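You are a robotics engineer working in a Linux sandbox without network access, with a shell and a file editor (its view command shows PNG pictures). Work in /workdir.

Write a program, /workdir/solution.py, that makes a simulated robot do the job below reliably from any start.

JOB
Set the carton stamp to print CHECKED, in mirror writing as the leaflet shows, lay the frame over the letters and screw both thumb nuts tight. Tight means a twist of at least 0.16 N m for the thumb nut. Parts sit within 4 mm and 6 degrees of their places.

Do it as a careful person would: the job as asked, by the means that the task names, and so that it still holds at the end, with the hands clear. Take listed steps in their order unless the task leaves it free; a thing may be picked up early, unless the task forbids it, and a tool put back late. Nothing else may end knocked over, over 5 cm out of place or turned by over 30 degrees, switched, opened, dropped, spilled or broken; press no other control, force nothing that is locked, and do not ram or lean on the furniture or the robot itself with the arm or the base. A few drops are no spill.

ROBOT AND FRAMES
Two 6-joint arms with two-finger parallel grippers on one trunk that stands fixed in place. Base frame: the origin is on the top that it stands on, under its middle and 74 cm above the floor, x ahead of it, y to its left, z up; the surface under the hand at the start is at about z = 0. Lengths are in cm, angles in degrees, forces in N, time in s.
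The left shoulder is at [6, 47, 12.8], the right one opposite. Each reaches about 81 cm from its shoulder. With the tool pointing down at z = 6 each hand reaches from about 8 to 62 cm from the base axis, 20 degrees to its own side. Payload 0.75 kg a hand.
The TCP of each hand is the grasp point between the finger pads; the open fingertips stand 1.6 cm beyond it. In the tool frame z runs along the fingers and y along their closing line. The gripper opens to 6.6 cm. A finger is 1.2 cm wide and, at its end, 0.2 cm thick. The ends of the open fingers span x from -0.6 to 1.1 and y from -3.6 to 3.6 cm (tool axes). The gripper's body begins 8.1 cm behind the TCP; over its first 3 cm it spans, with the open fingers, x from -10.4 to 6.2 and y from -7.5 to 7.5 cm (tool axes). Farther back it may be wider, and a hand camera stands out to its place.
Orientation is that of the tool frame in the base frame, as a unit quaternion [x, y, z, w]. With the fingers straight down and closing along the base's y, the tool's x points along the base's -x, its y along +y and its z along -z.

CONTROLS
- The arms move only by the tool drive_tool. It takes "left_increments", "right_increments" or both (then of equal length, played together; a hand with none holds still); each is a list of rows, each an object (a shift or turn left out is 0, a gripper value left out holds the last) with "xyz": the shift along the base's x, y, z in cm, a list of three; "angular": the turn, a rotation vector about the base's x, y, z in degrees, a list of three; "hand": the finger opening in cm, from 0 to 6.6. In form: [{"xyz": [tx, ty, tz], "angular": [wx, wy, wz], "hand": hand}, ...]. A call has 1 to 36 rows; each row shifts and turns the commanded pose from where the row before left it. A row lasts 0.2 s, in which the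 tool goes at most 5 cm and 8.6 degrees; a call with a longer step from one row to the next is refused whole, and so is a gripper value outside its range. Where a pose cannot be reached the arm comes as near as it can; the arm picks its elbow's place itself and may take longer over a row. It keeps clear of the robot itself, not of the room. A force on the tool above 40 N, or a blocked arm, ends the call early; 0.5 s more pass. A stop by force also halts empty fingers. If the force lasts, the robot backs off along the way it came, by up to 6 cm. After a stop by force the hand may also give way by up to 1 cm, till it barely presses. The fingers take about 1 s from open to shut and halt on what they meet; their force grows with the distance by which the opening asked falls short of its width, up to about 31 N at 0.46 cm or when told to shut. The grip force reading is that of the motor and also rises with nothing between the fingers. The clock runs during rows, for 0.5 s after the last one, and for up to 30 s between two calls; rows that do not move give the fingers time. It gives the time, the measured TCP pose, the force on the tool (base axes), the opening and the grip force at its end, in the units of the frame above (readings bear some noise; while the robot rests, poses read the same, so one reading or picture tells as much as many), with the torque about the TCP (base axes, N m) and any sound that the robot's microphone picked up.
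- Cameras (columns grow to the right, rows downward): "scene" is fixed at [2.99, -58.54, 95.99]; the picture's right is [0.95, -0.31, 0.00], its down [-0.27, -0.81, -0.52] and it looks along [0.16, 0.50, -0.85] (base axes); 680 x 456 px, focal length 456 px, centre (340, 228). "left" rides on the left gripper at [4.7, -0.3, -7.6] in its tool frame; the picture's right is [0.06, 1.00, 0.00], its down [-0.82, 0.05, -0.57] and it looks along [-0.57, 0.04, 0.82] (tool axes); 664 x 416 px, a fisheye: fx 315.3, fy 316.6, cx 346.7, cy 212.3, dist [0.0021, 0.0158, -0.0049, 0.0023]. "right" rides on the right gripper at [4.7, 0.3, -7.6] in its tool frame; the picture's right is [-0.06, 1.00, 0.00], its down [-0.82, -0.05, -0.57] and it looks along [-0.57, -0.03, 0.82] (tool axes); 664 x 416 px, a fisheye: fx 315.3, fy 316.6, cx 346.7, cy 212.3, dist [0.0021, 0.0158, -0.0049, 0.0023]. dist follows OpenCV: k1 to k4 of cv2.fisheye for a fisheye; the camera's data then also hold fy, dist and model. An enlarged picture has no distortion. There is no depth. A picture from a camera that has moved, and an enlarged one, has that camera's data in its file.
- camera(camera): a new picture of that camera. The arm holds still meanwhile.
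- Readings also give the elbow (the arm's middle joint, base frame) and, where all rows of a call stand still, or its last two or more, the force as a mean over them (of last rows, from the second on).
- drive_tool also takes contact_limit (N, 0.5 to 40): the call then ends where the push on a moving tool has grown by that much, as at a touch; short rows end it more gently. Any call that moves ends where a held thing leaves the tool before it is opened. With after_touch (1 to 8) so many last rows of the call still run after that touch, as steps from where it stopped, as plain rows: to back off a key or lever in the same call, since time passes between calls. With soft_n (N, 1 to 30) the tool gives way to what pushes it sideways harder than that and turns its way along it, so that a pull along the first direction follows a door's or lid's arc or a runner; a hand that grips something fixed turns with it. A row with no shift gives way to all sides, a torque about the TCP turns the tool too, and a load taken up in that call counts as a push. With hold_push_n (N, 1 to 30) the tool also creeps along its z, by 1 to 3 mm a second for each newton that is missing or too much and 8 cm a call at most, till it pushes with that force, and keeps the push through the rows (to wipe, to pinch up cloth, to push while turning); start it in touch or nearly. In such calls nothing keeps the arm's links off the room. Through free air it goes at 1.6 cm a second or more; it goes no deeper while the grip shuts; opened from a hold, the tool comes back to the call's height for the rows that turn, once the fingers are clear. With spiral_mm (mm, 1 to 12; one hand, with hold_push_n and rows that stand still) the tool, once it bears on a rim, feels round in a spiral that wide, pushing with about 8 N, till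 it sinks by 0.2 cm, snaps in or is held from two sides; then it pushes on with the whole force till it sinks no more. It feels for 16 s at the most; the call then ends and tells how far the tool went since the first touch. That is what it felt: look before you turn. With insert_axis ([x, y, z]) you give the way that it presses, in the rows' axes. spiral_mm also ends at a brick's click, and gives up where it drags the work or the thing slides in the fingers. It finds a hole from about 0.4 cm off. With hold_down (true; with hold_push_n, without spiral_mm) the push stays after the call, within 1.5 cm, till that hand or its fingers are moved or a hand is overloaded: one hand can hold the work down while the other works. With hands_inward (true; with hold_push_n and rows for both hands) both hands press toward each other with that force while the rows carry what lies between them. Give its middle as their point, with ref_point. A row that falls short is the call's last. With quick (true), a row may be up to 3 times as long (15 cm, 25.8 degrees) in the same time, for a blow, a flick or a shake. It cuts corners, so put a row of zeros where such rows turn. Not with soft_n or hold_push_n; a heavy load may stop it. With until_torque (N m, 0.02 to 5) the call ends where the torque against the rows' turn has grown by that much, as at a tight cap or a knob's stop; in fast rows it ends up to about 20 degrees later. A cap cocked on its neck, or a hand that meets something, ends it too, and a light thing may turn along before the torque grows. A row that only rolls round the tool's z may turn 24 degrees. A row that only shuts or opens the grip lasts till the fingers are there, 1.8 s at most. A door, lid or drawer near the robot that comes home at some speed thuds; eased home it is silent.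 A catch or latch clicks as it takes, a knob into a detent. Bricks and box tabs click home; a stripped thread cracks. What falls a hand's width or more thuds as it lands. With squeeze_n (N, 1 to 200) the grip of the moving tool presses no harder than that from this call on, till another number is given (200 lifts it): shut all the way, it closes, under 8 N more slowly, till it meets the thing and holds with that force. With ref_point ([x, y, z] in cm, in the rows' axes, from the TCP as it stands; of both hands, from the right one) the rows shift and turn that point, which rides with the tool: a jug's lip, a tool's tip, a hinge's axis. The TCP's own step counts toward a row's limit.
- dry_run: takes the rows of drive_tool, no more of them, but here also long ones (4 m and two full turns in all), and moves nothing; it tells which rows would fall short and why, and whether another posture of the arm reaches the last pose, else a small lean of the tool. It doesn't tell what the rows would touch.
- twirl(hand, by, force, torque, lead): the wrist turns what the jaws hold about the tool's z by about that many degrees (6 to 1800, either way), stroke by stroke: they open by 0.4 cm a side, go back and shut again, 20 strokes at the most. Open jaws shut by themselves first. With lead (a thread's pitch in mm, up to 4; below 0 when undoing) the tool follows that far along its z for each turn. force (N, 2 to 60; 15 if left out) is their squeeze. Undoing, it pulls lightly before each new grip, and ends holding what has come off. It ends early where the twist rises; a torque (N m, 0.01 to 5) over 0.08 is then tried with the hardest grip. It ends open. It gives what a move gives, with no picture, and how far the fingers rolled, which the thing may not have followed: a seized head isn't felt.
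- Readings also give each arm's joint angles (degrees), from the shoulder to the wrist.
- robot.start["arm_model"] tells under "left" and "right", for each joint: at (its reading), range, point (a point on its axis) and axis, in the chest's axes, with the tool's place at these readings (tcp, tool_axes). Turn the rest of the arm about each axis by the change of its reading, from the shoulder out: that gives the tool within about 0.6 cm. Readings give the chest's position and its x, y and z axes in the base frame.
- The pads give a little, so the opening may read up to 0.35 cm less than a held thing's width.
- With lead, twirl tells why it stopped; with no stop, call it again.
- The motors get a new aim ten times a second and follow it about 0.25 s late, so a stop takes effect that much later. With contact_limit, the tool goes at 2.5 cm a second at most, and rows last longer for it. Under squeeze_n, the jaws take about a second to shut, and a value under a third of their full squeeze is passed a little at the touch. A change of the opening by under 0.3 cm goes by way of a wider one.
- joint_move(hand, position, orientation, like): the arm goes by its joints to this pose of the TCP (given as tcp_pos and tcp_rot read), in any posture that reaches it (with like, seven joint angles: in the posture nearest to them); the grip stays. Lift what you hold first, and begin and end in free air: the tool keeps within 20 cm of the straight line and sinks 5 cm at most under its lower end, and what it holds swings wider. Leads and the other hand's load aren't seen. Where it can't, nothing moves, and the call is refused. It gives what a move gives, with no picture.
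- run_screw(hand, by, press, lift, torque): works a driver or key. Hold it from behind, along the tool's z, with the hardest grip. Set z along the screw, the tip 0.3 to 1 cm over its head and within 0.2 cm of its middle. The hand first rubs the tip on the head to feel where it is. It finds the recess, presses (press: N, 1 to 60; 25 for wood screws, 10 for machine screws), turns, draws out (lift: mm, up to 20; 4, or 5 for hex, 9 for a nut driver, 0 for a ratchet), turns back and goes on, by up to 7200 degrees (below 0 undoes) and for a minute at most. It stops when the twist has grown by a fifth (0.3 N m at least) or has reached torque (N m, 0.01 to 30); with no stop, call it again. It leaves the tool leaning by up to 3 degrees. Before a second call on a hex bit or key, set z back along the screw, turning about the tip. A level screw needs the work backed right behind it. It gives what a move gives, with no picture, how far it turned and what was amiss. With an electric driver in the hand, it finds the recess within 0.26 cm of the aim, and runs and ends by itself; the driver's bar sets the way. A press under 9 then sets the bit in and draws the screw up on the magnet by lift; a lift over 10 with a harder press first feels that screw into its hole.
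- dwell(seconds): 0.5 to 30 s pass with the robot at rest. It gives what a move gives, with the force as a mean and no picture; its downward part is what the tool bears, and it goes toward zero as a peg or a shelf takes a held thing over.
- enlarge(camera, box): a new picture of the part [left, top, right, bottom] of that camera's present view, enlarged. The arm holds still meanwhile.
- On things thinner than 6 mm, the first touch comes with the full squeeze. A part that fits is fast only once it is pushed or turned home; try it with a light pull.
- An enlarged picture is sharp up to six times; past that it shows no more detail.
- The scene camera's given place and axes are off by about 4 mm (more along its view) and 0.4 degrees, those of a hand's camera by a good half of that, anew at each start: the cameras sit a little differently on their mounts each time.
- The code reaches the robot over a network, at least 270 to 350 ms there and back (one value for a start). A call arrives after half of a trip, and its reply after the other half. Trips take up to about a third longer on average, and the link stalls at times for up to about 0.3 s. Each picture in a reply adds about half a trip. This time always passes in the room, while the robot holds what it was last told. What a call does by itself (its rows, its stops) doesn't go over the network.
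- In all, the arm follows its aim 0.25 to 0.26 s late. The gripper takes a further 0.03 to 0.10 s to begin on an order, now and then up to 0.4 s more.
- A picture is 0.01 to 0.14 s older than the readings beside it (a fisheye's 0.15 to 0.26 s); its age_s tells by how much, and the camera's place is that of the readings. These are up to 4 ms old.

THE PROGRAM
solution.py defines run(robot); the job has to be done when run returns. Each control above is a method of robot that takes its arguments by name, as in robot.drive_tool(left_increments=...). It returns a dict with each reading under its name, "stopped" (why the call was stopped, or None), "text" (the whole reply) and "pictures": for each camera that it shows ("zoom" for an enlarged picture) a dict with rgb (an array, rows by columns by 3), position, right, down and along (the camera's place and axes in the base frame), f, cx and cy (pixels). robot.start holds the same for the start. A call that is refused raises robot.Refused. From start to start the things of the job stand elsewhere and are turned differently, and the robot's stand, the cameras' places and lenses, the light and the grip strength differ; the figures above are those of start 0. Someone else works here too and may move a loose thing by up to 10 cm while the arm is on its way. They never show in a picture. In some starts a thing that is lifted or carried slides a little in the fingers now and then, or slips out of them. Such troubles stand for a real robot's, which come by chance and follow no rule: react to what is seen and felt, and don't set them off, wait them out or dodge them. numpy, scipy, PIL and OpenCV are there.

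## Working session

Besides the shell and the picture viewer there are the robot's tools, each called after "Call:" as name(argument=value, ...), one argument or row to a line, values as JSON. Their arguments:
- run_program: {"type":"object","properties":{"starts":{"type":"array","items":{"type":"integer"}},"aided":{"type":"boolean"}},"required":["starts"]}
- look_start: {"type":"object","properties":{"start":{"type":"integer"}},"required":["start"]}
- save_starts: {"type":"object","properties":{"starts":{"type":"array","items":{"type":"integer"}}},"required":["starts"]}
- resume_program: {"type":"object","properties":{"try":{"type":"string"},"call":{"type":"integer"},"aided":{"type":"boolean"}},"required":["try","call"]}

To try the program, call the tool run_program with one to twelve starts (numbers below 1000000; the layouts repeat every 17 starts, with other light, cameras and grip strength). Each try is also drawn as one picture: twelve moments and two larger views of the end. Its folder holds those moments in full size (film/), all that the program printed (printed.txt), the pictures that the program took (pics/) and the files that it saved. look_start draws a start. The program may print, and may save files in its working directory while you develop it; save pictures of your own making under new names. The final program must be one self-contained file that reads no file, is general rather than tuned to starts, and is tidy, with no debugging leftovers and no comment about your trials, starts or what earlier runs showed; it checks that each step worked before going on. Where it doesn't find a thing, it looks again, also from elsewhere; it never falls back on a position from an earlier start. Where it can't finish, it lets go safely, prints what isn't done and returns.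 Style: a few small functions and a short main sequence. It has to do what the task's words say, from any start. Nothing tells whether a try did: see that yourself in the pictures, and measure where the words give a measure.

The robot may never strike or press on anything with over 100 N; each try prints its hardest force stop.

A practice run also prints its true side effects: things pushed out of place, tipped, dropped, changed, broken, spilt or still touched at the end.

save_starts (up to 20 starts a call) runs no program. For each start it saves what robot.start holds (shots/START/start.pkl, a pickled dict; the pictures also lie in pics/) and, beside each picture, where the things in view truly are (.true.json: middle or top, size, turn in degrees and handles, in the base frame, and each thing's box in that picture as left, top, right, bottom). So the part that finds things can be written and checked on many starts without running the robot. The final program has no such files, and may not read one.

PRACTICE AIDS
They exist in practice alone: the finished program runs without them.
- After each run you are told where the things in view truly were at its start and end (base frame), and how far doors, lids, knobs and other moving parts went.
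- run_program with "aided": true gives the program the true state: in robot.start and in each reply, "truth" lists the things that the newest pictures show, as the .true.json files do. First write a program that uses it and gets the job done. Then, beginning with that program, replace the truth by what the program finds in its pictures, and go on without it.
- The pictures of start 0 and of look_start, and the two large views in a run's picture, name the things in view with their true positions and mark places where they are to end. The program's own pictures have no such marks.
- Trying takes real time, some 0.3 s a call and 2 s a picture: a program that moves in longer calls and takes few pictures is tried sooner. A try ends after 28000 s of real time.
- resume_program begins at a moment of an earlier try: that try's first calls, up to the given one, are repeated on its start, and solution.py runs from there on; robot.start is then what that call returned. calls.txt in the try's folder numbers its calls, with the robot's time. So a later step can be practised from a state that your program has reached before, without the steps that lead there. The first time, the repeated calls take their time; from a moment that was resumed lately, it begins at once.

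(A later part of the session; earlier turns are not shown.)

View /workdir/v/a.png

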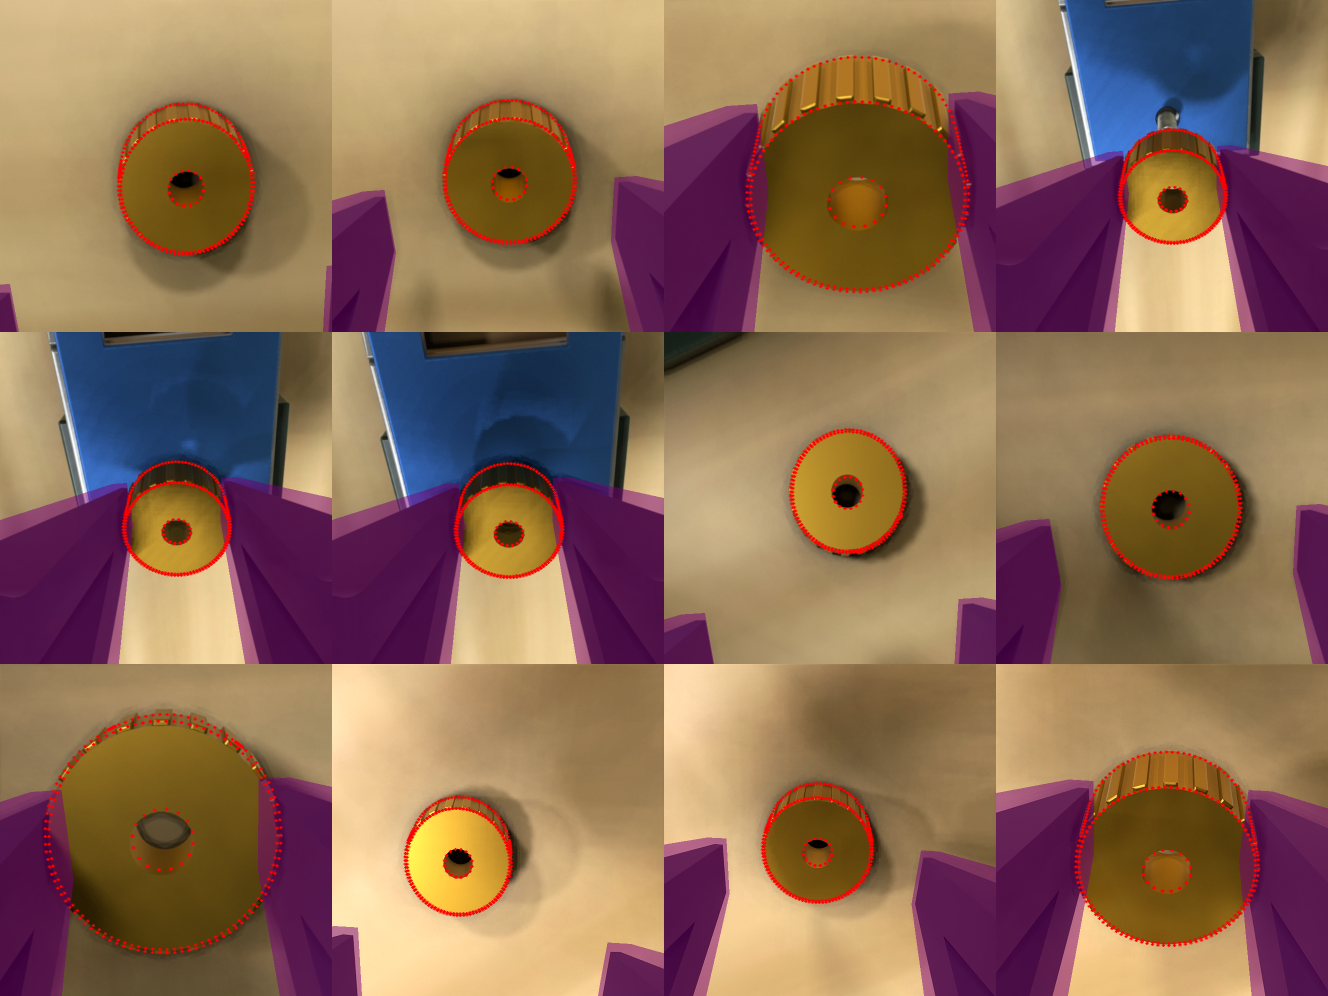

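```bash
cd /workdir; ls; wc -l src/*.py; cat src/a_geometry.py src/b_shapes.py
```

```text
a1.py
a2.py
blk0.pkl
blockfit.pkl
build.py
dev.py
err10.pkl
err13.pkl
ex1.py
ex2.py
ex3.py
ex4.py
exlib.py
g1.py
g2.py
g3.py
g4.py
g5.py
g6.py
g7.py
geo.py
kin.py
lib.py
mont.py
pics
runs
shots
solution.py
src
stampfit.pkl
start0
t1.py
t2.py
t3.py
t4.py
t5.py
t6.py
t7.py
t8.py
t9.py
tr.sh
traced.txt
truth.py
v
viz.py
vw.py
x1.py
x2.py
x3.py
x4.py
   87 src/a_geometry.py
  116 src/b_shapes.py
  122 src/c_view.py
  236 src/d_arm.py
  199 src/e_scene.py
  101 src/f_plan.py
  241 src/g_job.py
 1102 total
"""Set the carton stamp to print CHECKED, lay the frame over the letters and screw both thumb nuts tight.

Lengths are in cm and angles in degrees. A pose is a 4 x 4 matrix; a small motion is a 6-vector (shift, turn).
The arm's readings are off by some degrees, so each fit is made by measuring both parts with the hand camera.
"""
import collections
import itertools

import cv2
import numpy as np
from scipy.spatial.transform import Rotation

inv = np.linalg.inv
norm = np.linalg.norm


class Trouble(Exception):
    """A step has not worked."""


# ------------------------------------------------------------------ geometry

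def pose(at=(0, 0, 0), turn=(0, 0, 0)):
    T = np.eye(4)
    T[:3, :3] = cv2.Rodrigues(np.radians(np.array(turn, float)))[0]
    T[:3, 3] = at
    return T


def nudge(T, motion):
    """T shifted, and turned about its own origin, in the base's axes."""
    out = pose(T[:3, 3] + motion[:3], motion[3:])
    out[:3, :3] = out[:3, :3] @ T[:3, :3]
    return out


def gap(A, B):
    """The motion that takes A to B."""
    return np.r_[B[:3, 3] - A[:3, 3], Rotation.from_matrix(B[:3, :3] @ A[:3, :3].T).as_rotvec(degrees=True)]


def raised(T, height):
    return pose((0, 0, height)) @ T


def apply(T, points):
    return points @ T[:3, :3].T + T[:3, 3]


def unit(v):
    return v / (norm(v, axis=-1, keepdims=True) + 1e-12)


def tipping(a, b):
    """The shortest turn that takes the direction a to b."""
    axis = np.cross(a, b)
    return unit(axis) * np.degrees(np.arctan2(norm(axis), np.dot(a, b)))


def spread(*sigmas):
    return np.diag(np.square(sigmas))


def wrap(angle):
    return (angle + 180) % 360 - 180


def heading(v):
    return np.degrees(np.arctan2(v[1], v[0]))


def grid(*axes):
    return np.array(list(itertools.product(*axes)), float)


def box(x, y):
    return [(x, y), (-x, y), (-x, -y), (x, -y)]


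def ring(radius, x=0.0, corners=16):
    return [(x + radius * np.cos(a), radius * np.sin(a)) for a in np.arange(corners) * 2 * np.pi / corners]


def mirrored(half):
    return half + [(x, -y) for x, y in half[::-1] if y]


# ------------------------------------------------------------------ what the things look like

BLUE, WHITE, GOLD, WOOD, DARK, CREASE = range(6)
UP = np.array([0.0, 0.0, 1.0])


class Shape:
    """Coloured prisms (colour, z0, z1, outline, *holes) inside a box of the given half sizes.

    The edges are sampled at the given step; slop tells how far they may appear from their true places."""
    CELL = 0.04

    def __init__(self, name, half, step, slop, *prisms):
        self.name, self.half, self.slop, self.prisms, self.solids, edges = name, np.array(half, float), slop, prisms, [], []
        for colour, z0, z1, *rings in prisms:
            rings = [np.array(r, np.float32) for r in rings]
            mask = np.zeros(np.int32(2 * self.half[1::-1] / self.CELL) + 9, np.uint8)
            cv2.fillPoly(mask, [np.int32(16 * self.cells(r)) for r in rings], 1, shift=4)
            self.solids.append((colour, z0, z1, mask))
            for k, r in enumerate(rings):
                r = r if (cv2.contourArea(r, True) > 0) == (k == 0) else r[::-1]
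                sides = unit(np.cross(np.c_[np.roll(r, -1, 0) - r, 0 * r[:, 0]], UP))
                for a, b, side, before in zip(r, np.roll(r, -1, 0), sides, np.roll(sides, 1, 0)):
                    for p, q, other in (((*a, z1), (*b, z1), UP), ((*a, z0), (*b, z0), -UP), ((*a, z0), (*a, z1), before)):
                        p, q = np.array(p), np.array(q)
                        count = round(norm(q - p) / step + 0.2)
                        edges += [(*(p + (q - p) * (i + 0.5) / count), *unit(q - p), *side, *other, colour) for i in range(count)]
        edges = np.array(edges)
        inner = edges[:, :3] + 0.08 * (edges[:, 9:12] - edges[:, 6:9])
        edges = edges[(self.colour_at(inner) != edges[:, 12]) | (edges[:, 11] == 0)]
        self.points, self.along, self.face1, self.face2 = np.split(edges[:, :12], 4, 1)
        self.colours = edges[:, 12].astype(int)
        self.corners = grid(*[(-h, h) for h in self.half])
        self.parts = [self.corners + 0.08 * np.sign(self.corners)]

    def cells(self, points):
        return (points[..., :2] + self.half[:2]) / self.CELL + 4

    def colour_at(self, points):
        column, row = np.moveaxis(np.rint(self.cells(points)).astype(int), -1, 0)
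        found = np.full(row.shape, -1)
        for colour, z0, z1, mask in self.solids:
            inside = mask[row.clip(0, len(mask) - 1), column.clip(0, mask.shape[1] - 1)] > 0
            found[inside & (z0 < points[..., 2]) & (points[..., 2] < z1)] = colour
        return found

    def outline(self, T, eye, most=2000, creases=False):
        """Points where a colour of the shape ends as seen from eye, their outward normals and the colour.

        With creases, the edges that show only by their shading are given too, and all edges of white parts count as such."""
        rays = unit(self.points - apply(inv(T), eye))
        facing = np.array([(rays * face).sum(1) < 0 for face in (self.face1, self.face2)]).sum(0)
        colours = np.where(creases & (self.colours == WHITE), CREASE, self.colours)
        keep = np.flatnonzero(np.where(colours == CREASE, creases & (facing > 0), facing == 1))
        keep = keep[::len(keep) // most + 1]
        points, rays, colours = self.points[keep], rays[keep], colours[keep]
        normals = unit(np.cross(rays, self.along[keep]))
        outward = (self.face1 + self.face2)[keep]
        normals *= np.copysign(1, (normals * outward).sum(1))[:, None]
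        depths = np.arange(-3, 3, 0.1)
        beside = points + 0.07 * np.where((colours == CREASE)[:, None], outward, normals)
        met = self.colour_at(beside[:, None] + depths[:, None] * rays[:, None])
        seen = ~((met == colours[:, None]) | (met >= 0) & (depths < -0.15)).any(1)
        return apply(T, points[seen]), normals[seen] @ T[:3, :3].T, colours[seen]


def letter_block(name, half_width, *glyph):
    return Shape(name, (half_width, 1.8, 1.35), 0.1, 0.015, (WHITE, -1.35, -0.84, box(half_width, 1.8)),
                 (WHITE, -0.84, 1.06, box(half_width, 1.39)), (BLUE, 1.14, 1.355, *glyph))


BLOCKS = {block.name: block for block in (
    letter_block("D", 0.975, mirrored([(0.83, 1.15), (0.2, 1.15), (-0.16, 1.12), (-0.47, 0.95), (-0.69, 0.67), (-0.79, 0.35), (-0.82, 0)]),
                 mirrored([(0.45, 0.77), (0.15, 0.77), (-0.06, 0.74), (-0.27, 0.6), (-0.4, 0.33), (-0.43, 0)])),
    letter_block("E", 0.82, [(0.68, 1.15), (-0.62, 1.15), (-0.62, 0.78), (0.33, 0.78), (0.33, 0.21), (-0.55, 0.21), (-0.55, -0.17),
                             (0.33, -0.17), (0.33, -0.78), (-0.67, -0.78), (-0.67, -1.15), (0.68, -1.15)]),
    letter_block("K", 0.93, [(0.79, 1.15), (0.43, 1.15), (0.43, 0.11), (-0.32, 1.15), (-0.73, 1.15), (-0.02, 0.17), (-0.79, -1.15),
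                             (-0.37, -1.15), (0.21, -0.11), (0.43, -0.32), (0.43, -1.15), (0.79, -1.15)]),
    letter_block("C", 0.885, [(-0.73, 0.54), (-0.59, 0.87), (-0.36, 1.09), (-0.05, 1.16), (0.29, 1.1), (0.58, 0.85), (0.72, 0.44), (0.76, 0),
                              (0.72, -0.44), (0.58, -0.85), (0.29, -1.1), (-0.05, -1.16), (-0.36, -1.09), (-0.6, -0.85), (-0.74, -0.51),
                              (-0.46, -0.35), (-0.31, -0.67), (-0.05, -0.8), (0.22, -0.7), (0.38, -0.38), (0.42, 0), (0.38, 0.38),
                              (0.22, 0.7), (-0.05, 0.8), (-0.29, 0.68), (-0.44, 0.42)]),
    letter_block("H", 1.02, mirrored([(0.88, 1.15), (0.44, 1.15), (0.44, 0.185), (-0.44, 0.185), (-0.44, 1.15), (-0.88, 1.15)])),
    letter_block("A", 1.06, [(0.23, 1.15), (-0.23, 1.15), (-0.93, -1.15), (-0.54, -1.15), (-0.37, -0.56), (0.37, -0.56), (0.54, -1.15), (0.93, -1.15)],
                 [(0, 0.76), (-0.3, -0.19), (0.3, -0.19)]),
    letter_block("?", 0.9, box(0.74, 1.15)))}
*LETTERS, UNREAD = BLOCKS.values()
NUT = Shape("nut", (1.25, 1.25, 0.6), 0.1, 0.03, (GOLD, -0.6, 0.6, ring(1.25, corners=32)), (CREASE, 0.59, 0.6, ring(1.21, corners=32), ring(0.33)))
FRAME = Shape("frame", (11.2, 2.6, 0.2), 0.15, 0.02, (BLUE, -0.2, 0.2, box(11.2, 2.6), box(6.65, 1.53), ring(0.35, 9.95), ring(0.35, -9.95)))
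FRAME.parts = [side * grid(x, y, (-0.25, 0.25)) for x, y in (((-11.3, 11.3), (1.47, 2.68)), ((6.6, 11.3), (-2.68, 2.68))) for side in (1, -1)]
STAMP = Shape("stamp", (11.5, 2.8, 0.05), 0.15, 0.04, (WHITE, -0.06, -0.02, box(11.5, 2.8), box(6.55, 1.89)))
WORD = "CHECKED"
STAMP_TOP, CHANNEL_END, CHANNEL_DEPTH, STUD = 9.1, 6.53, 0.6, 9.95
# The things' places, counted from the middle of the stamp's face. The word is set from its last letter on.
TYPE = [BLOCKS[letter] for letter in reversed(WORD)]
LETTER_PLACES = [pose((2 * sum(before.half[0] for before in TYPE[:k]) + block.half[0] - CHANNEL_END, 0, block.half[2] - CHANNEL_DEPTH))
                 for k, block in enumerate(TYPE)]
FRAME_PLACE, NUT_PLACES = pose((0, 0, 0.2)), [pose((x, 0, 1.0)) for x in (STUD, -STUD)]
GLYPHS = Shape("word", (6.6, 1.3, 2.2), 0.1, 0.03, *[(BLUE, 1.89, 2.105, *[np.add(r, T[:2, 3]) for r in block.prisms[2][3:]])
                                                    for block, T in zip(TYPE[:-1], LETTER_PLACES)])
LEAFLET = Shape("leaflet", (21, 14.85, 0.1), 1.0, 0.2, (WHITE, -0.05, 0.05, box(21, 14.85)))
TIP = np.array([(0.75, 3.3), (0.75, 3.5), (0.17, 5.48), (-1.9, 4.2), (-0.22, 3.3)])
OPEN_TIPS = Shape("fingertips", (2, 6, 0.1), 0.05, 0.02, (DARK, -0.02, 0.02, TIP), (DARK, -0.02, 0.02, TIP * [1, -1]))

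# The gripper in its tool frame: one shut finger as a stack of rectangles (z, x0, x1, y0, y1), and the body.
SECTIONS = np.array([(1.65, -0.3, 0.85, -0.05, 0.3), (-4.5, -3.2, 2.2, 0.35, 2.8), (-7.2, -3.2, 3, 0.8, 4.5)])
FINGER = np.concatenate([grid((x0, (x0 + x1) / 2, x1), (y0, y1), [z]) for z, x0, x1, y0, y1
                         in np.r_[np.linspace(*SECTIONS[:2], 10), np.linspace(*SECTIONS[1:], 4)[1:]]])
BODY = np.concatenate([grid(np.linspace(-10.4, 6.2, 10), np.linspace(-7.5, 7.5, 9), [-8.1]), grid((-3, 0, 3), np.linspace(-7.5, 7.5, 9), [-7.2]),
                       grid((4, 6.2), (-2, 0, 2), [-6.8]), grid([-11.5], (-3, 0, 3), (-9, -11, -13)), grid((-5, 5), (-5, 5), (-12, -16, -20, -24))])


def fingers(opening):
    return [(FINGER + [0, opening / 2, 0]) * [1, side, 1] for side in (1, -1)]
```

```bash
cd /workdir; cat src/c_view.py src/d_arm.py
```

```text
# ------------------------------------------------------------------ pictures

# share: how much of the visible outline lies on edges; blue: the same for its blue part; seen: how much of it is in view.
Fit = collections.namedtuple("Fit", "shape pose covariance share blue seen")


def ramp(value, zero, one):
    return np.clip((value - zero) / (one - zero), 0, 1)


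def camera_pose(picture):
    T = pose(picture["position"])
    T[:3, :3] = Rotation.from_matrix(np.stack([picture[k] for k in ("right", "down", "along")], 1)).as_matrix()
    return T


def project(lens, camera, points):
    x, y, z = np.moveaxis(np.float32(apply(inv(camera), points)), -1, 0)
    if lens.get("model") == "fisheye":
        r = np.hypot(x, y) + 1e-9
        angle = np.arctan2(r, z)
        scale = angle * np.polyval([*lens["dist"][::-1], 1], np.minimum(angle * angle, 2)) / r
    else:
        scale = 1 / np.maximum(z, 0.5)
    return np.float32(np.stack([x * scale * lens["f"] + lens["cx"] - 0.5, y * scale * lens.get("fy", lens["f"]) + lens["cy"] - 0.5], -1))


def tones(rgb):
    """How much redder than blue each pixel is, and how bright."""
    smooth = cv2.GaussianBlur(rgb.astype(np.float32), (0, 0), 0.8) + 4
    return np.log(smooth[..., 0] / smooth[..., 2]), smooth.mean(-1)


def table_tone(rgb):
    warmth, light = tones(rgb)
    lit = light > 0.6 * np.percentile(light, 85)
    wood = lit & (abs(warmth - np.percentile(warmth[lit], 80)) < 0.15)
    return np.median(warmth[wood]), np.median(light[wood])


class View:
    """A picture split into the things' colours, and the pose of its camera. Hidden pixels are NaN."""

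    def __init__(self, picture, camera, table):
        self.lens, self.camera = picture, camera
        warmth, light = tones(picture["rgb"])
        warmth, light = warmth - table[0], light / table[1]
        pale = ramp(warmth, -0.08, -0.36)
        blue, shade = ramp(warmth, -0.52, -1.0) * ramp(light, 0.08, 0.15), -np.log(light + 0.2)
        self.maps = np.float32([blue, pale * ramp(light, 0.2, 0.7), ramp(warmth, 0.35, 0.8), (1 - pale) * ramp(light, 0.2, 0.35), shade, shade])

    @property
    def eye(self):
        return self.camera[:3, 3]

    def project(self, points):
        return project(self.lens, self.camera, points)

    def hide(self, points):
        mask = np.zeros(self.maps.shape[1:], np.uint8)
        cv2.fillConvexPoly(mask, cv2.convexHull(np.int32(self.project(points))), 1)
        self.maps[:, mask > 0] = np.nan

    def read(self, points, colours):
        """The share of its colour at each row of points."""
        pixels, values = self.project(points), np.zeros(points.shape[:2], np.float32)
        for colour in set(colours):
            values[colours == colour] = cv2.remap(self.maps[colour], pixels[colours == colour], None, cv2.INTER_LINEAR, borderValue=np.nan)
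        return values


def search(views, shape, poses, reach, step):
    """Slide each pose over the table; gives (contrast along the outline, pose) at the best shift of each."""
    shifts = grid(*[np.arange(-reach, reach + step / 2, step)] * 2, [0])
    found = []
    for T in poses:
        total, seen, count = 0, 0, 0
        for view in views:
            points, normals, colours = shape.outline(T, view.eye, 150)
            inner, outer = (view.read((points + side * 0.7 * step * normals)[:, None] + shifts, colours) for side in (-1, 1))
            total, seen, count = total + np.nansum(inner - outer, 0), seen + np.isfinite(inner - outer).sum(0), len(points)
        score = total / (0.6 * seen + 0.4 * np.maximum(seen, count))
        found.append((score.max(), pose(shifts[score.argmax()]) @ T))
    return sorted(found, key=lambda f: -f[0])


def edge_offsets(view, points, normals, colours, reach):
    """How far outside each point its colour ends, the size of a pixel there, and the edge's strength (NaN if hidden)."""
    pixel = norm(points - view.eye, axis=1) / view.lens["f"]
    step = np.maximum(reach / 10, 0.6 * pixel)
    ticks = np.arange(-12.5, 13)
    profile = view.read(points[:, None] + (ticks * step[:, None])[..., None] * normals[:, None], colours)
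    fall = np.nan_to_num(profile[:, :-1] - profile[:, 1:])
    fall = np.where((colours == CREASE)[:, None], abs(fall), fall.clip(0))
    windows = np.lib.stride_tricks.sliding_window_view(fall, 5, 1)
    best = (windows @ [1, 2, 3, 2, 1] * np.exp(-(np.arange(-10, 11) / 11) ** 2)).argmax(1)
    window = windows[np.arange(len(points)), best]
    offsets = (best - 10 + window @ np.arange(-2, 3) / (window.sum(1) + 1e-6)) * step
    return offsets, pixel, window.sum(1) + 0 * profile[:, 9:17].sum(1)


def fit(view, shape, start, expected, doubt, reach):
    """Pull the shape's outline onto the picture's edges, against the covariance doubt of the expected pose."""
    T, prior = start, inv(doubt)
    for k, reach in enumerate(reach * np.array([1, 0.7, 0.5, 0.7, 0.5, 0.35, 0.25, 0.15])):
        points, normals, colours = shape.outline(T, view.eye, creases=k > 2 and shape is not STAMP)
        if k <= 2 and (colours == BLUE).sum() > 60:
            points, normals, colours = (a[colours == BLUE] for a in (points, normals, colours))
        offsets, pixel, strength = edge_offsets(view, points, normals, colours, reach)
        noise = shape.slop + 0.8 * pixel
        slopes = np.c_[normals, np.radians(np.cross(points - T[:3, 3], normals))]
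        motion, error = np.zeros(6), gap(T, expected)
        for width in (0.6, 0.3, 0.2, 0.15):
            misses = (offsets - slopes @ motion) / np.maximum(width * reach, noise)
            weights = np.nan_to_num(ramp(strength, 0.08, 0.35)) / (1 + misses ** 2) ** 1.5 / noise ** 2 * min(1, 30 / len(points))
            covariance = inv(prior + slopes.T * weights @ slopes)
            motion = covariance @ (prior @ error + slopes.T * weights @ offsets)
        T = nudge(T, motion)
    seen, met = np.isfinite(strength), (strength > 0.12) & (abs(offsets) < 2 * noise)
    return Fit(shape, T, covariance, met.sum() / (seen.sum() + 10), (met & (colours == BLUE)).sum() / ((seen & (colours == BLUE)).sum() + 10), seen.mean())


# ------------------------------------------------------------------ the arms

POINT_DOWN = pose(turn=(0, 180, 0))
TRAVEL_HEIGHT = 18.0


class Thing:
    def __init__(self, shape, T, sure=False):
        self.shape, self.pose, self.sure = shape, T, sure

    @property
    def at(self):
        return self.pose[:3, 3]

    def hull(self, margin=0.0):
        return apply(self.pose, self.shape.corners + margin * np.sign(self.shape.corners))


class Alignment:
    """Kalman filter for the stamp's place and for how far each hand truly lies from its reading.

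    A hand's error is a sum of smooth terms in its posture and a local term that fades away from the last picture."""
    SIGMAS = np.repeat([(0.5, 4), (0.3, 1.3), (0.3, 1.3), (0.3, 1.3), (0.06, 0.3), (0.06, 0.3), (0.08, 0.4)], 3, axis=1).ravel()

    def __init__(self):
        self.state, self.covariance = np.zeros(87), spread(*self.SIGMAS, *self.SIGMAS, 5, 5, 20)
        self.first_stamp = None

    @property
    def stamp(self):
        x, y, yaw = self.state[84:]
        return nudge(self.first_stamp, np.array([x, y, 0, 0, 0, yaw]))

    @staticmethod
    def nearness(A, B):
        distance = norm(gap(A, B) / [10, 10, 10, 80, 80, 80])
        return 0.99 * np.exp(-0.1 * distance - distance ** 2)

    def slopes(self, arm, reading):
        out = reading[:3, 3] - arm.shoulder
        azimuth, roll = heading(out), np.radians(heading(reading[:3, 1]) - heading(out))
        terms = [1, (norm(out[:2]) - 45) / 20, out[2] / 15, (abs(azimuth) - 55) / 45, np.cos(roll), np.sin(roll), self.nearness(arm.looked_from, reading)]
        H = np.zeros((6, 87))
        H[:, 42 * arm.number:][:, :42] = np.kron(terms, np.kron(np.eye(2), pose(turn=(0, 0, azimuth))[:3, :3]))
        return H

    def error(self, arm, reading):
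        return self.slopes(arm, reading) @ self.state

    def loosen(self, arm):
        """Trust the hand's place less, after a picture that didn't agree with it."""
        local = np.arange(36, 42) + 42 * arm.number
        self.covariance[local, local] += 16 * self.SIGMAS[36:] ** 2

    def advance(self, arm, reading):
        kept, local = np.ones(87), np.arange(36, 42) + 42 * arm.number
        kept[local] = self.nearness(arm.looked_from, reading)
        self.state, self.covariance = kept * self.state, kept * self.covariance * kept[:, None]
        self.covariance[local, local] += (1 - kept[local] ** 2) * self.SIGMAS[36:] ** 2
        arm.looked_from = reading

    def measure(self, view, shape, start, expected, sigmas, reach, on_stamp=False):
        """Fit a thing that is expected within these sigmas and learn from it; gives its pose, or None if it doesn't fit."""
        self.advance(view.arm, view.reading)
        lever = np.eye(6)
        lever[:3, 3:] = np.cross(np.radians(np.eye(3)), expected[:3, 3] - view.reading[:3, 3]).T
        H = -lever @ self.slopes(view.arm, view.reading)
        H[[0, 1, 5], [84, 85, 86]] = on_stamp
        doubt = H @ self.covariance @ H.T + spread(*sigmas)
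        found = fit(view, shape, start, expected, doubt, reach)
        surprise = gap(expected, found.pose)
        if found.share < 0.45 or surprise @ inv(doubt) @ surprise > 60:
            return None
        gain = self.covariance @ H.T @ inv(doubt)
        self.state = self.state + gain @ surprise
        self.covariance = self.covariance - gain @ (doubt - found.covariance) @ gain.T
        before = view.camera
        return view.refresh().camera @ inv(before) @ found.pose


class HandView(View):
    """A picture from a hand, without the fingers."""

    def __init__(self, arm, picture):
        self.arm, self.reading = arm, camera_pose(picture) @ inv(arm.given_mount)
        super().__init__(picture, None, arm.tone)
        self.refresh()
        for finger in fingers(arm.opening):
            self.hide(apply(self.tool, finger))

    def refresh(self):
        self.tool = self.arm.truly(self.reading)
        self.camera = self.tool @ self.arm.mount
        return self


class Arm:
    """One arm with its hand camera. Poses given to it and taken from it are true poses, as far as they are known."""
    UPPER, FORE, HAND = 30.6, 30.0, 20.0

    def __init__(self, robot, side, alignment):
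        self.robot, self.side, self.alignment, self.number = robot, side, alignment, int(side == "right")
        self.shoulder = np.add(robot.start["arm_model"][side]["point"][1], robot.start["chest position"])
        self.held, self.grip = None, None
        self.note(robot.start)
        self.looked_from, self.fisheye = self.reading, robot.start["pictures"][side]
        self.tone = table_tone(self.fisheye["rgb"])
        self.given_mount = inv(self.reading) @ camera_pose(self.fisheye)
        view, tips = View(self.fisheye, self.given_mount, self.tone), pose((0, 0, 1.6))
        seen = fit(view, OPEN_TIPS, search([view], OPEN_TIPS, [tips], 0.6, 0.1)[0][1], tips, spread(*[0.3] * 6), 0.3)
        self.mount = tips @ inv(seen.pose) @ self.given_mount

    def note(self, reply):
        self.reading, self.opening = pose(reply[self.side + "_tcp_pos"]), reply[self.side + "_grip_width"]
        self.reading[:3, :3] = Rotation.from_quat(reply[self.side + "_tcp_rot"]).as_matrix()
        return reply

    def truly(self, reading):
        return nudge(reading, self.alignment.error(self, reading))

    def as_read(self, T):
        return nudge(T, -self.alignment.error(self, nudge(T, -self.alignment.error(self, T))))

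    @property
    def tool(self):
        return self.truly(self.reading)

    def posture(self, reading):
        """Stretch from shoulder to wrist, the wrist's bend, and its roll as the tool's heading against the arm's."""
        wrist = reading[:3, 3] - self.HAND * reading[:3, 2] - self.shoulder
        stretch, level = norm(wrist), unit(wrist * [1, 1, 0])
        corner = np.arccos(np.clip((stretch ** 2 + self.FORE ** 2 - self.UPPER ** 2) / (2 * stretch * self.FORE), -1, 1))
        slope = np.arcsin(wrist[2] / stretch) - corner
        forearm = level * np.cos(slope) + UP * np.sin(slope)
        hinge = unit(np.cross(forearm, reading[:3, 2])) @ reading[:3, :3]
        return stretch, np.degrees(np.arccos(forearm @ reading[:3, 2])), np.degrees(np.arctan2(-hinge[0], hinge[1])), heading(wrist)

    def strain(self, T):
        """0 for an easy pose, growing toward the arm's limits, infinite beyond them."""
        stretch, bend, roll, _ = self.posture(self.as_read(T))
        if not (16 < stretch < 59 and 20 < bend < 122 and abs(roll) < 168):
            return np.inf
        return ramp(stretch, 55, 59) ** 2 + ramp(abs(roll), 145, 168) ** 2

    def leaned(self, reading):
        """The pose, with the tool leaning outward as far as it takes to reach it."""
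        axis = np.cross(unit((reading[:3, 3] - self.shoulder) * [1, 1, 0]), UP)
        for _ in range(30):
            stretch, bend, *_ = self.posture(reading)
            if stretch > 58.5 or bend > 120:
                reading = nudge(reading, np.r_[0, 0, 0, 2 * axis])
        return reading

    def unwound(self, reading):
        """A pose as place, lean and heading, the heading counted so that the wrist never rolls through its stop."""
        lean = tipping(-UP, reading[:3, 2])
        _, _, roll, azimuth = self.posture(reading)
        yaw = heading((pose(turn=-lean) @ reading)[:3, 1]) - 90
        return np.r_[reading[:3, 3], lean[:2], azimuth + roll + wrap(yaw - azimuth - roll)]

    def drive(self, motions, **options):
        for first in range(0, len(motions), 36):
            rows = [m if isinstance(m, dict) else {"xyz": m[:3].tolist(), "angular": m[3:].tolist()} for m in motions[first:first + 36]]
            reply = self.note(self.robot.drive_tool(**{self.side + "_increments": rows}, **options))
            if self.held and self.opening < 1.0:
                name, self.held = self.held.shape.name, None
                raise Trouble(f"the {name} has slipped out of the fingers")
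            if reply["stopped"]:
                return reply["stopped"]

    def glide(self, *readings, step=4.0):
        """Straight lines through these read poses, without correction."""
        marks, motions = [self.unwound(T) for T in (self.reading, *readings)], []
        for a, b in zip(marks, marks[1:]):
            count = int(max(norm(b[:3] - a[:3]) / step, norm(b[3:] - a[3:]) / 7.5)) + 1
            poses = [pose(m[:3], (*m[3:5], 0)) @ pose(turn=(0, 0, m[5])) for m in np.linspace(a, b, count + 1)]
            motions += [gap(A, B) for A, B in zip(poses, poses[1:])] + [{}]
        stopped = self.drive(motions[:-1])
        if stopped:
            raise Trouble(f"the {self.side} arm was stopped: {stopped}")

    def travel(self, T, settle=0.5):
        """Rise, cross the table above everything on it and come down to T."""
        goal = self.as_read(T)
        height = max(TRAVEL_HEIGHT, goal[2, 3])
        if norm(gap(self.reading, goal)[:2]) > 2.5 or norm(gap(self.reading, goal)[3:]) > 20:
            if self.reading[2, 3] < TRAVEL_HEIGHT - 2:
                self.glide(self.leaned(raised(self.reading, TRAVEL_HEIGHT + 0.5 - self.reading[2, 3])), step=3)
            self.glide(self.leaned(raised(goal, height - goal[2, 3])))
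        if settle:
            self.move(T, settle)

    def move(self, T, within=0.1, press=2.5, rounds=6):
        """Go straight to T and correct till the hand is there; the command goes at most press deeper than the hand."""
        goal, lag = self.as_read(T), np.zeros(6)
        for _ in range(rounds):
            before, miss = self.reading, gap(self.reading, goal)
            if norm(miss[:2]) < within and abs(miss[2]) < 0.08 + within and norm(miss[3:]) < 0.4 + 3 * within:
                return True
            if norm(miss[:3]) < 1.5:
                miss[:3] = np.clip(miss[:3], [-2, -2, -press] - lag[:3], 2.5 - lag[:3])
            self.glide(nudge(before, miss), step=2)
            lag += miss - gap(before, self.reading)
        return False

    def open(self, width):
        self.held = None
        self.drive([{"hand": width}])

    def close(self):
        self.drive([{"hand": 0}])

    def twirl(self, angle, torque):
        """Screw a nut on, stroke by stroke; gives why that ended early."""
        return self.note(self.robot.twirl(hand=self.side, by=angle, lead=1, torque=torque))["stopped"]

    def press(self, force, rows, way=-UP, **options):
        """Creep along this true direction till the hand pushes with that force."""
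        way = self.reading[:3, :3] @ self.tool[:3, :3].T @ way
        return self.drive([{}] * rows, hold_push_n=force, insert_axis=way.tolist(), **options)

    def look(self, points=None, least=110):
        """A picture from this hand; enlarged about the points, if there are any."""
        if points is None:
            picture = self.robot.camera(camera=self.side)["pictures"][self.side]
        else:
            height, width = self.fisheye["rgb"].shape[:2]
            pixels = project(self.fisheye, self.tool @ self.mount, points).clip(0, (width, height))
            size = np.clip(np.ptp(pixels, axis=0).max(), least, height - 2)
            corner = ((pixels.min(0) + pixels.max(0) - size) / 2).clip(0, (width - size, height - size))
            picture = self.robot.enlarge(camera=self.side, box=np.int32([*corner, *corner + size]).tolist())["pictures"]["zoom"]
        view = HandView(self, picture)
        self.reading = view.reading
        return view
```

```bash
cd /workdir; cat src/e_scene.py
```

```text
# ------------------------------------------------------------------ finding the things

UPRIGHT = (0, 0, 0)
LYING = ((0, 90, 0), (0, -90, 0), (102, 0, 0), (-102, 0, 0), (180, 0, 0))
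SIDES = {"left": 1, "right": -1}
# Places (x, y on the arm's own side, heading) from which a hand surveys the table, and others for a second look.
STATIONS = ([(22, 6, 0), (37, 9, 0), (45, 24, 0), (30, 24, 0), (15, 22, 0), (1, 22, 0)],
            [(8, 6, 60), (28, 4, 90), (40, 14, 120), (44, 36, 0), (27, 38, 0), (9, 26, 150)])


def resting(shape, at, turn, yaw):
    """The shape's pose when it rests on the point at, turned over by turn and then about the vertical."""
    T = pose(turn=(0, 0, yaw)) @ pose(turn=turn)
    return pose(at - UP * (shape.points @ T[2, :3]).min()) @ T


def blobs(view, levels, height, areas):
    """Middles of the patches of these colours, taken to lie at that height, with an area (cm2) in the given range."""
    steps = np.arange(-0.9, 0.9, 0.006) * (view.eye[2] - height)
    points = np.stack(np.broadcast_arrays(view.eye[0] + steps[:, None], view.eye[1] + steps, height), -1)
    mask = np.any([view.read(points, np.full(len(steps), colour)) > level for colour, level in levels], axis=0)
    mask = cv2.morphologyEx(np.uint8(mask), cv2.MORPH_CLOSE, np.ones((3, 3)))
    _, _, stats, middles = cv2.connectedComponentsWithStats(mask)
    return [points[int(row + 0.5), int(column + 0.5)] for size, (column, row) in zip(stats[1:, 4], middles[1:])
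            if areas[0] < size * (steps[1] - steps[0]) ** 2 < areas[1]]


def recognise(view, shapes, at, turns, reach, yaw_step):
    """The best fit of any of the shapes, resting near the point at in any of the turns."""
    tries = []
    for shape, turn in itertools.product(shapes, turns):
        poses = [resting(shape, at, turn, yaw) for yaw in range(0, 360, yaw_step)]
        tries.append((*search([view], shape, poses, reach, reach / 5)[0], shape))
    tries = sorted(tries, key=lambda t: -t[0])[:6]
    fits = [(score, fit(view, shape, T, T, spread(1, 1, 0.5, 3, 3, 10), 0.45 * reach)) for score, T, shape in tries]
    score, best = max(fits, key=lambda f: f[0] + f[1].share + f[1].blue)
    return best if score > 0.2 and best.share > 0.5 and best.seen > 0.55 else None


def upright(T):
    return T[2, 2] > 0.9


class Scene:
    """What is known of the table: the stamp, the leaflet, the loose things and the things already in place."""

    def __init__(self, robot):
        self.alignment = Alignment()
        self.arms = [Arm(robot, side, self.alignment) for side in ("right", "left")]
        self.views, self.loose, self.placed = [], [], []
        self.leaflet = self.frame_rest = self.busy = self.missed = None

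    @property
    def stamp(self):
        return self.alignment.stamp

    def use(self, arm):
        """Park the other arm before this one works."""
        if self.busy not in (None, arm):
            self.busy.travel(pose((24, 42 * SIDES[self.busy.side], 26)) @ POINT_DOWN, settle=0)
        self.busy = arm
        return arm

    def tour(self, stations):
        views = []
        for arm in self.arms:
            arm.open(6.6)
            for x, y, yaw in stations:
                self.use(arm).travel(pose((x, y * SIDES[arm.side], 31), (0, 0, -yaw * SIDES[arm.side])) @ POINT_DOWN, settle=0)
                views.append(arm.look())
        return views

    def survey(self, stations):
        views = self.tour(stations)
        self.views += views
        if self.alignment.first_stamp is None:
            self.find_stamp()
            self.find_leaflet()
        self.scan(views)

    def find_stamp(self):
        tries = [(*search([view], STAMP, [pose(at, (0, 0, yaw)) for yaw in range(-180, 0, 5)], 2, 0.4)[0], view)
                 for view in self.views for at in blobs(view, [(WOOD, 0.5)], STAMP_TOP, (25, 80))]
        for score, T, view in sorted(tries, key=lambda t: -t[0])[:3]:
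            self.alignment.first_stamp = T
            if score > 0.3 and self.sight_stamp(view, 1.5):
                for other in sorted(self.views, key=lambda v: norm(v.eye - T[:3, 3])):
                    self.sight_stamp(other.refresh(), 3)
                return
        self.alignment.first_stamp = None
        raise Trouble("the stamp is not to be seen")

    def sight_stamp(self, view, reach=0, shape=None):
        """Bring the hand's place and the stamp's into agreement, by the frame once that covers the stamp."""
        shape = shape or (FRAME if any(thing.shape is FRAME for thing in self.placed) else STAMP)
        start = T = self.stamp @ (FRAME_PLACE if shape is FRAME else pose())
        if shape is not GLYPHS:
            self.hide_placed(view)
        if reach:
            score, start = search([view], shape, [nudge(T, np.r_[np.zeros(5), yaw * reach]) for yaw in (-2, -1, 0, 1, 2)], reach, reach / 7)[0]
            if score < 0.2:
                return False
        sigmas = [0.01] * 6 if shape is STAMP else [0.03, 0.03, 0.03, 0.3, 0.1, 0.15]
        return self.alignment.measure(view, shape, start, T, sigmas, 0.3 + 0.25 * reach, on_stamp=True) is not None

    def hide_placed(self, view):
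        for thing in self.placed:
            if thing.shape is not FRAME:
                view.hide(apply(self.stamp, thing.hull(0.1)))

    def find_leaflet(self):
        views = [view.refresh() for view in self.views if view.eye[0] > 20]
        poses = [resting(LEAFLET, np.array([x, y, 0]), (63, 0, 0), yaw) for x, y, yaw in grid((48, 64), (-24, -8, 8), range(-118, -60, 7))]
        _, T = search(views, LEAFLET, poses, 8, 1.15)[0]
        _, self.leaflet = search(views, LEAFLET, [nudge(T, np.r_[np.zeros(5), yaw]) for yaw in range(-6, 7, 2)], 2, 0.5)[0]

    def fixtures(self):
        """Boxes (pose, half sizes, rounding) of what stands fast: the stamp in its stand, the leaflet and the robot's own feet."""
        foot = raised(self.stamp, -STAMP_TOP)
        boxes = [(foot, half, 0) for half in ((12.1, 3.6, 8.3), (11.5, 2.8, STAMP_TOP), (12.5, 4.3, 0.4), (14.8, 1.2, 0.8))]
        boxes += [(self.leaflet @ pose((0, 0, -2)), (21.3, 15, 2.3), 0), (pose(), (0, 0, 1.5), 4.6), (pose((0, 0, 4), (0, -25, 0)), (0, 0, 60), 2.6)]
        return boxes + [(pose(arm.shoulder * [1, 1, 0]), (0, 0, 12), 8) for arm in self.arms]

    def obstacles(self, but=None):
        things = [(thing.pose, thing.shape.half + (thing.shape is FRAME) * np.array([0, 1.4, 0]), 0) for thing in self.loose if thing is not but]
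        return self.fixtures() + things + [(self.stamp @ thing.pose, thing.shape.half, 0) for thing in self.placed]

    def scan(self, views):
        """Add the loose things that these pictures show and that are not yet known."""
        seeds, fixtures = [], self.fixtures()
        for view in views:
            view.refresh()
            for shapes, levels, height, areas in ((LETTERS, [(BLUE, 0.12)], 2.6, (0.3, 5)), ([NUT], [(GOLD, 0.4)], 0.8, (2, 14)),
                                                  (LETTERS, [(BLUE, 0.12), (WHITE, 0.7)], 1.8, (1.5, 25)), ([FRAME], [(BLUE, 0.5)], 1.8, (35, 120))):
                seeds += [(norm(at - view.eye), at, view, list(shapes)) for at in blobs(view, levels, height, areas)
                          if clearance(np.linspace(at, view.eye, 60), fixtures) > 0 and -8 < at[0] < 66 and abs(at[1]) < 58]
        tried = []
        for _, at, view, shapes in sorted(seeds, key=lambda seed: seed[0]):
            if clearance(at[None], [(thing.pose, thing.shape.half, 0) for thing in self.loose]) > 1.0 and sum(norm(at - t) < 3 for t in tried) < 3:
                self.identify(view, shapes, at * [1, 1, 0])
                tried.append(at)

    def identify(self, view, shapes, at):
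        if shapes == [FRAME]:
            found = recognise(view, shapes, at + UP, [UPRIGHT], 2.5, 5)
        elif shapes == [NUT]:
            found = recognise(view, shapes, at, [UPRIGHT], 0.8, 360)
        else:
            found = recognise(view, shapes, at, [UPRIGHT], 0.8, 10)
            if not found or found.blue < 0.7:
                lying = recognise(view, [UNREAD], at, LYING, 0.9, 15)
                found = lying if lying and (not found or lying.share > found.share) else found
        if found:
            self.loose.append(Thing(found.shape, found.pose))

    def inspect(self, arm, thing):
        """Measure a loose thing from close by. If it isn't there as expected, take stock of what is."""
        shape, reach = thing.shape, 2.0 if thing.shape is FRAME else 1.4
        view = arm.look(thing.hull(1.2))
        poses = [nudge(thing.pose, np.r_[np.zeros(5), yaw]) for yaw in ((0,) if shape is NUT and upright(thing.pose) else range(-12, 13, 3))]
        start = search([view], shape, poses, reach, reach / 10)[0][1]
        found = fit(view, shape, start, start, spread(1, 1, 0.7, 4, 4, 1 if len(poses) == 1 else 8), 0.4)
        if found.share < 0.5 or shape.name in BLOCKS and upright(found.pose) and (found.blue < 0.7 or shape is UNREAD):
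            self.loose = [other for other in self.loose if other is not thing and (other.sure or norm(other.at - thing.at) > 4)]
            self.scan([arm.look()])
            self.missed = thing.at
            raise Trouble(f"the {shape.name} is not where it was seen")
        tilt = tipping(found.pose[:3, 2], UP)
        level = nudge(found.pose, np.r_[0, 0, 0, tilt])
        levelled = self.alignment.measure(view, shape, found.pose, level, (3, 3, 3, 0.3, 0.3, 30), 0.25) if norm(tilt) < 4 else None
        thing.pose, thing.sure = found.pose if levelled is None else levelled, True

    def look_around(self, at):
        """Look at this part of the table from two sides."""
        arm = self.use(min(self.arms, key=lambda arm: norm(at - arm.shoulder) - 15 * (arm is self.busy)))
        arm.open(6.6)
        out = (at - arm.shoulder) * [1, 1, 0]
        for turn in (-45, 45):
            tool = pose(arm.shoulder * [1, 1, 0] + unit(out) * np.clip(norm(out) - 3, 22, 48) + 25 * UP, (0, 0, heading(out) + turn)) @ POINT_DOWN
            if clearance(apply(tool, BODY), self.fixtures()) > 2:
                arm.travel(tool, settle=0)
                self.views.append(arm.look())
                self.scan(self.views[-1:])

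    def bare(self, at, radius):
        points = np.array([(*ring_point, 0) for r in (0.3 * radius, 0.65 * radius, radius) for ring_point in ring(r)]) + at
        wood = [np.nan_to_num(view.read(points[None], np.array([WOOD]))[0]) for view in self.views]
        return np.max(wood, axis=0).min() > 0.5


def clearance(points, boxes):
    """How far the points stay from the boxes."""
    least = np.inf
    for T, half, rounding in boxes:
        out = np.maximum(abs((points - T[:3, 3]) @ T[:3, :3]) - half, 0)
        least = min(least, np.sqrt((out * out).sum(1).min()) - rounding)
    return least
```

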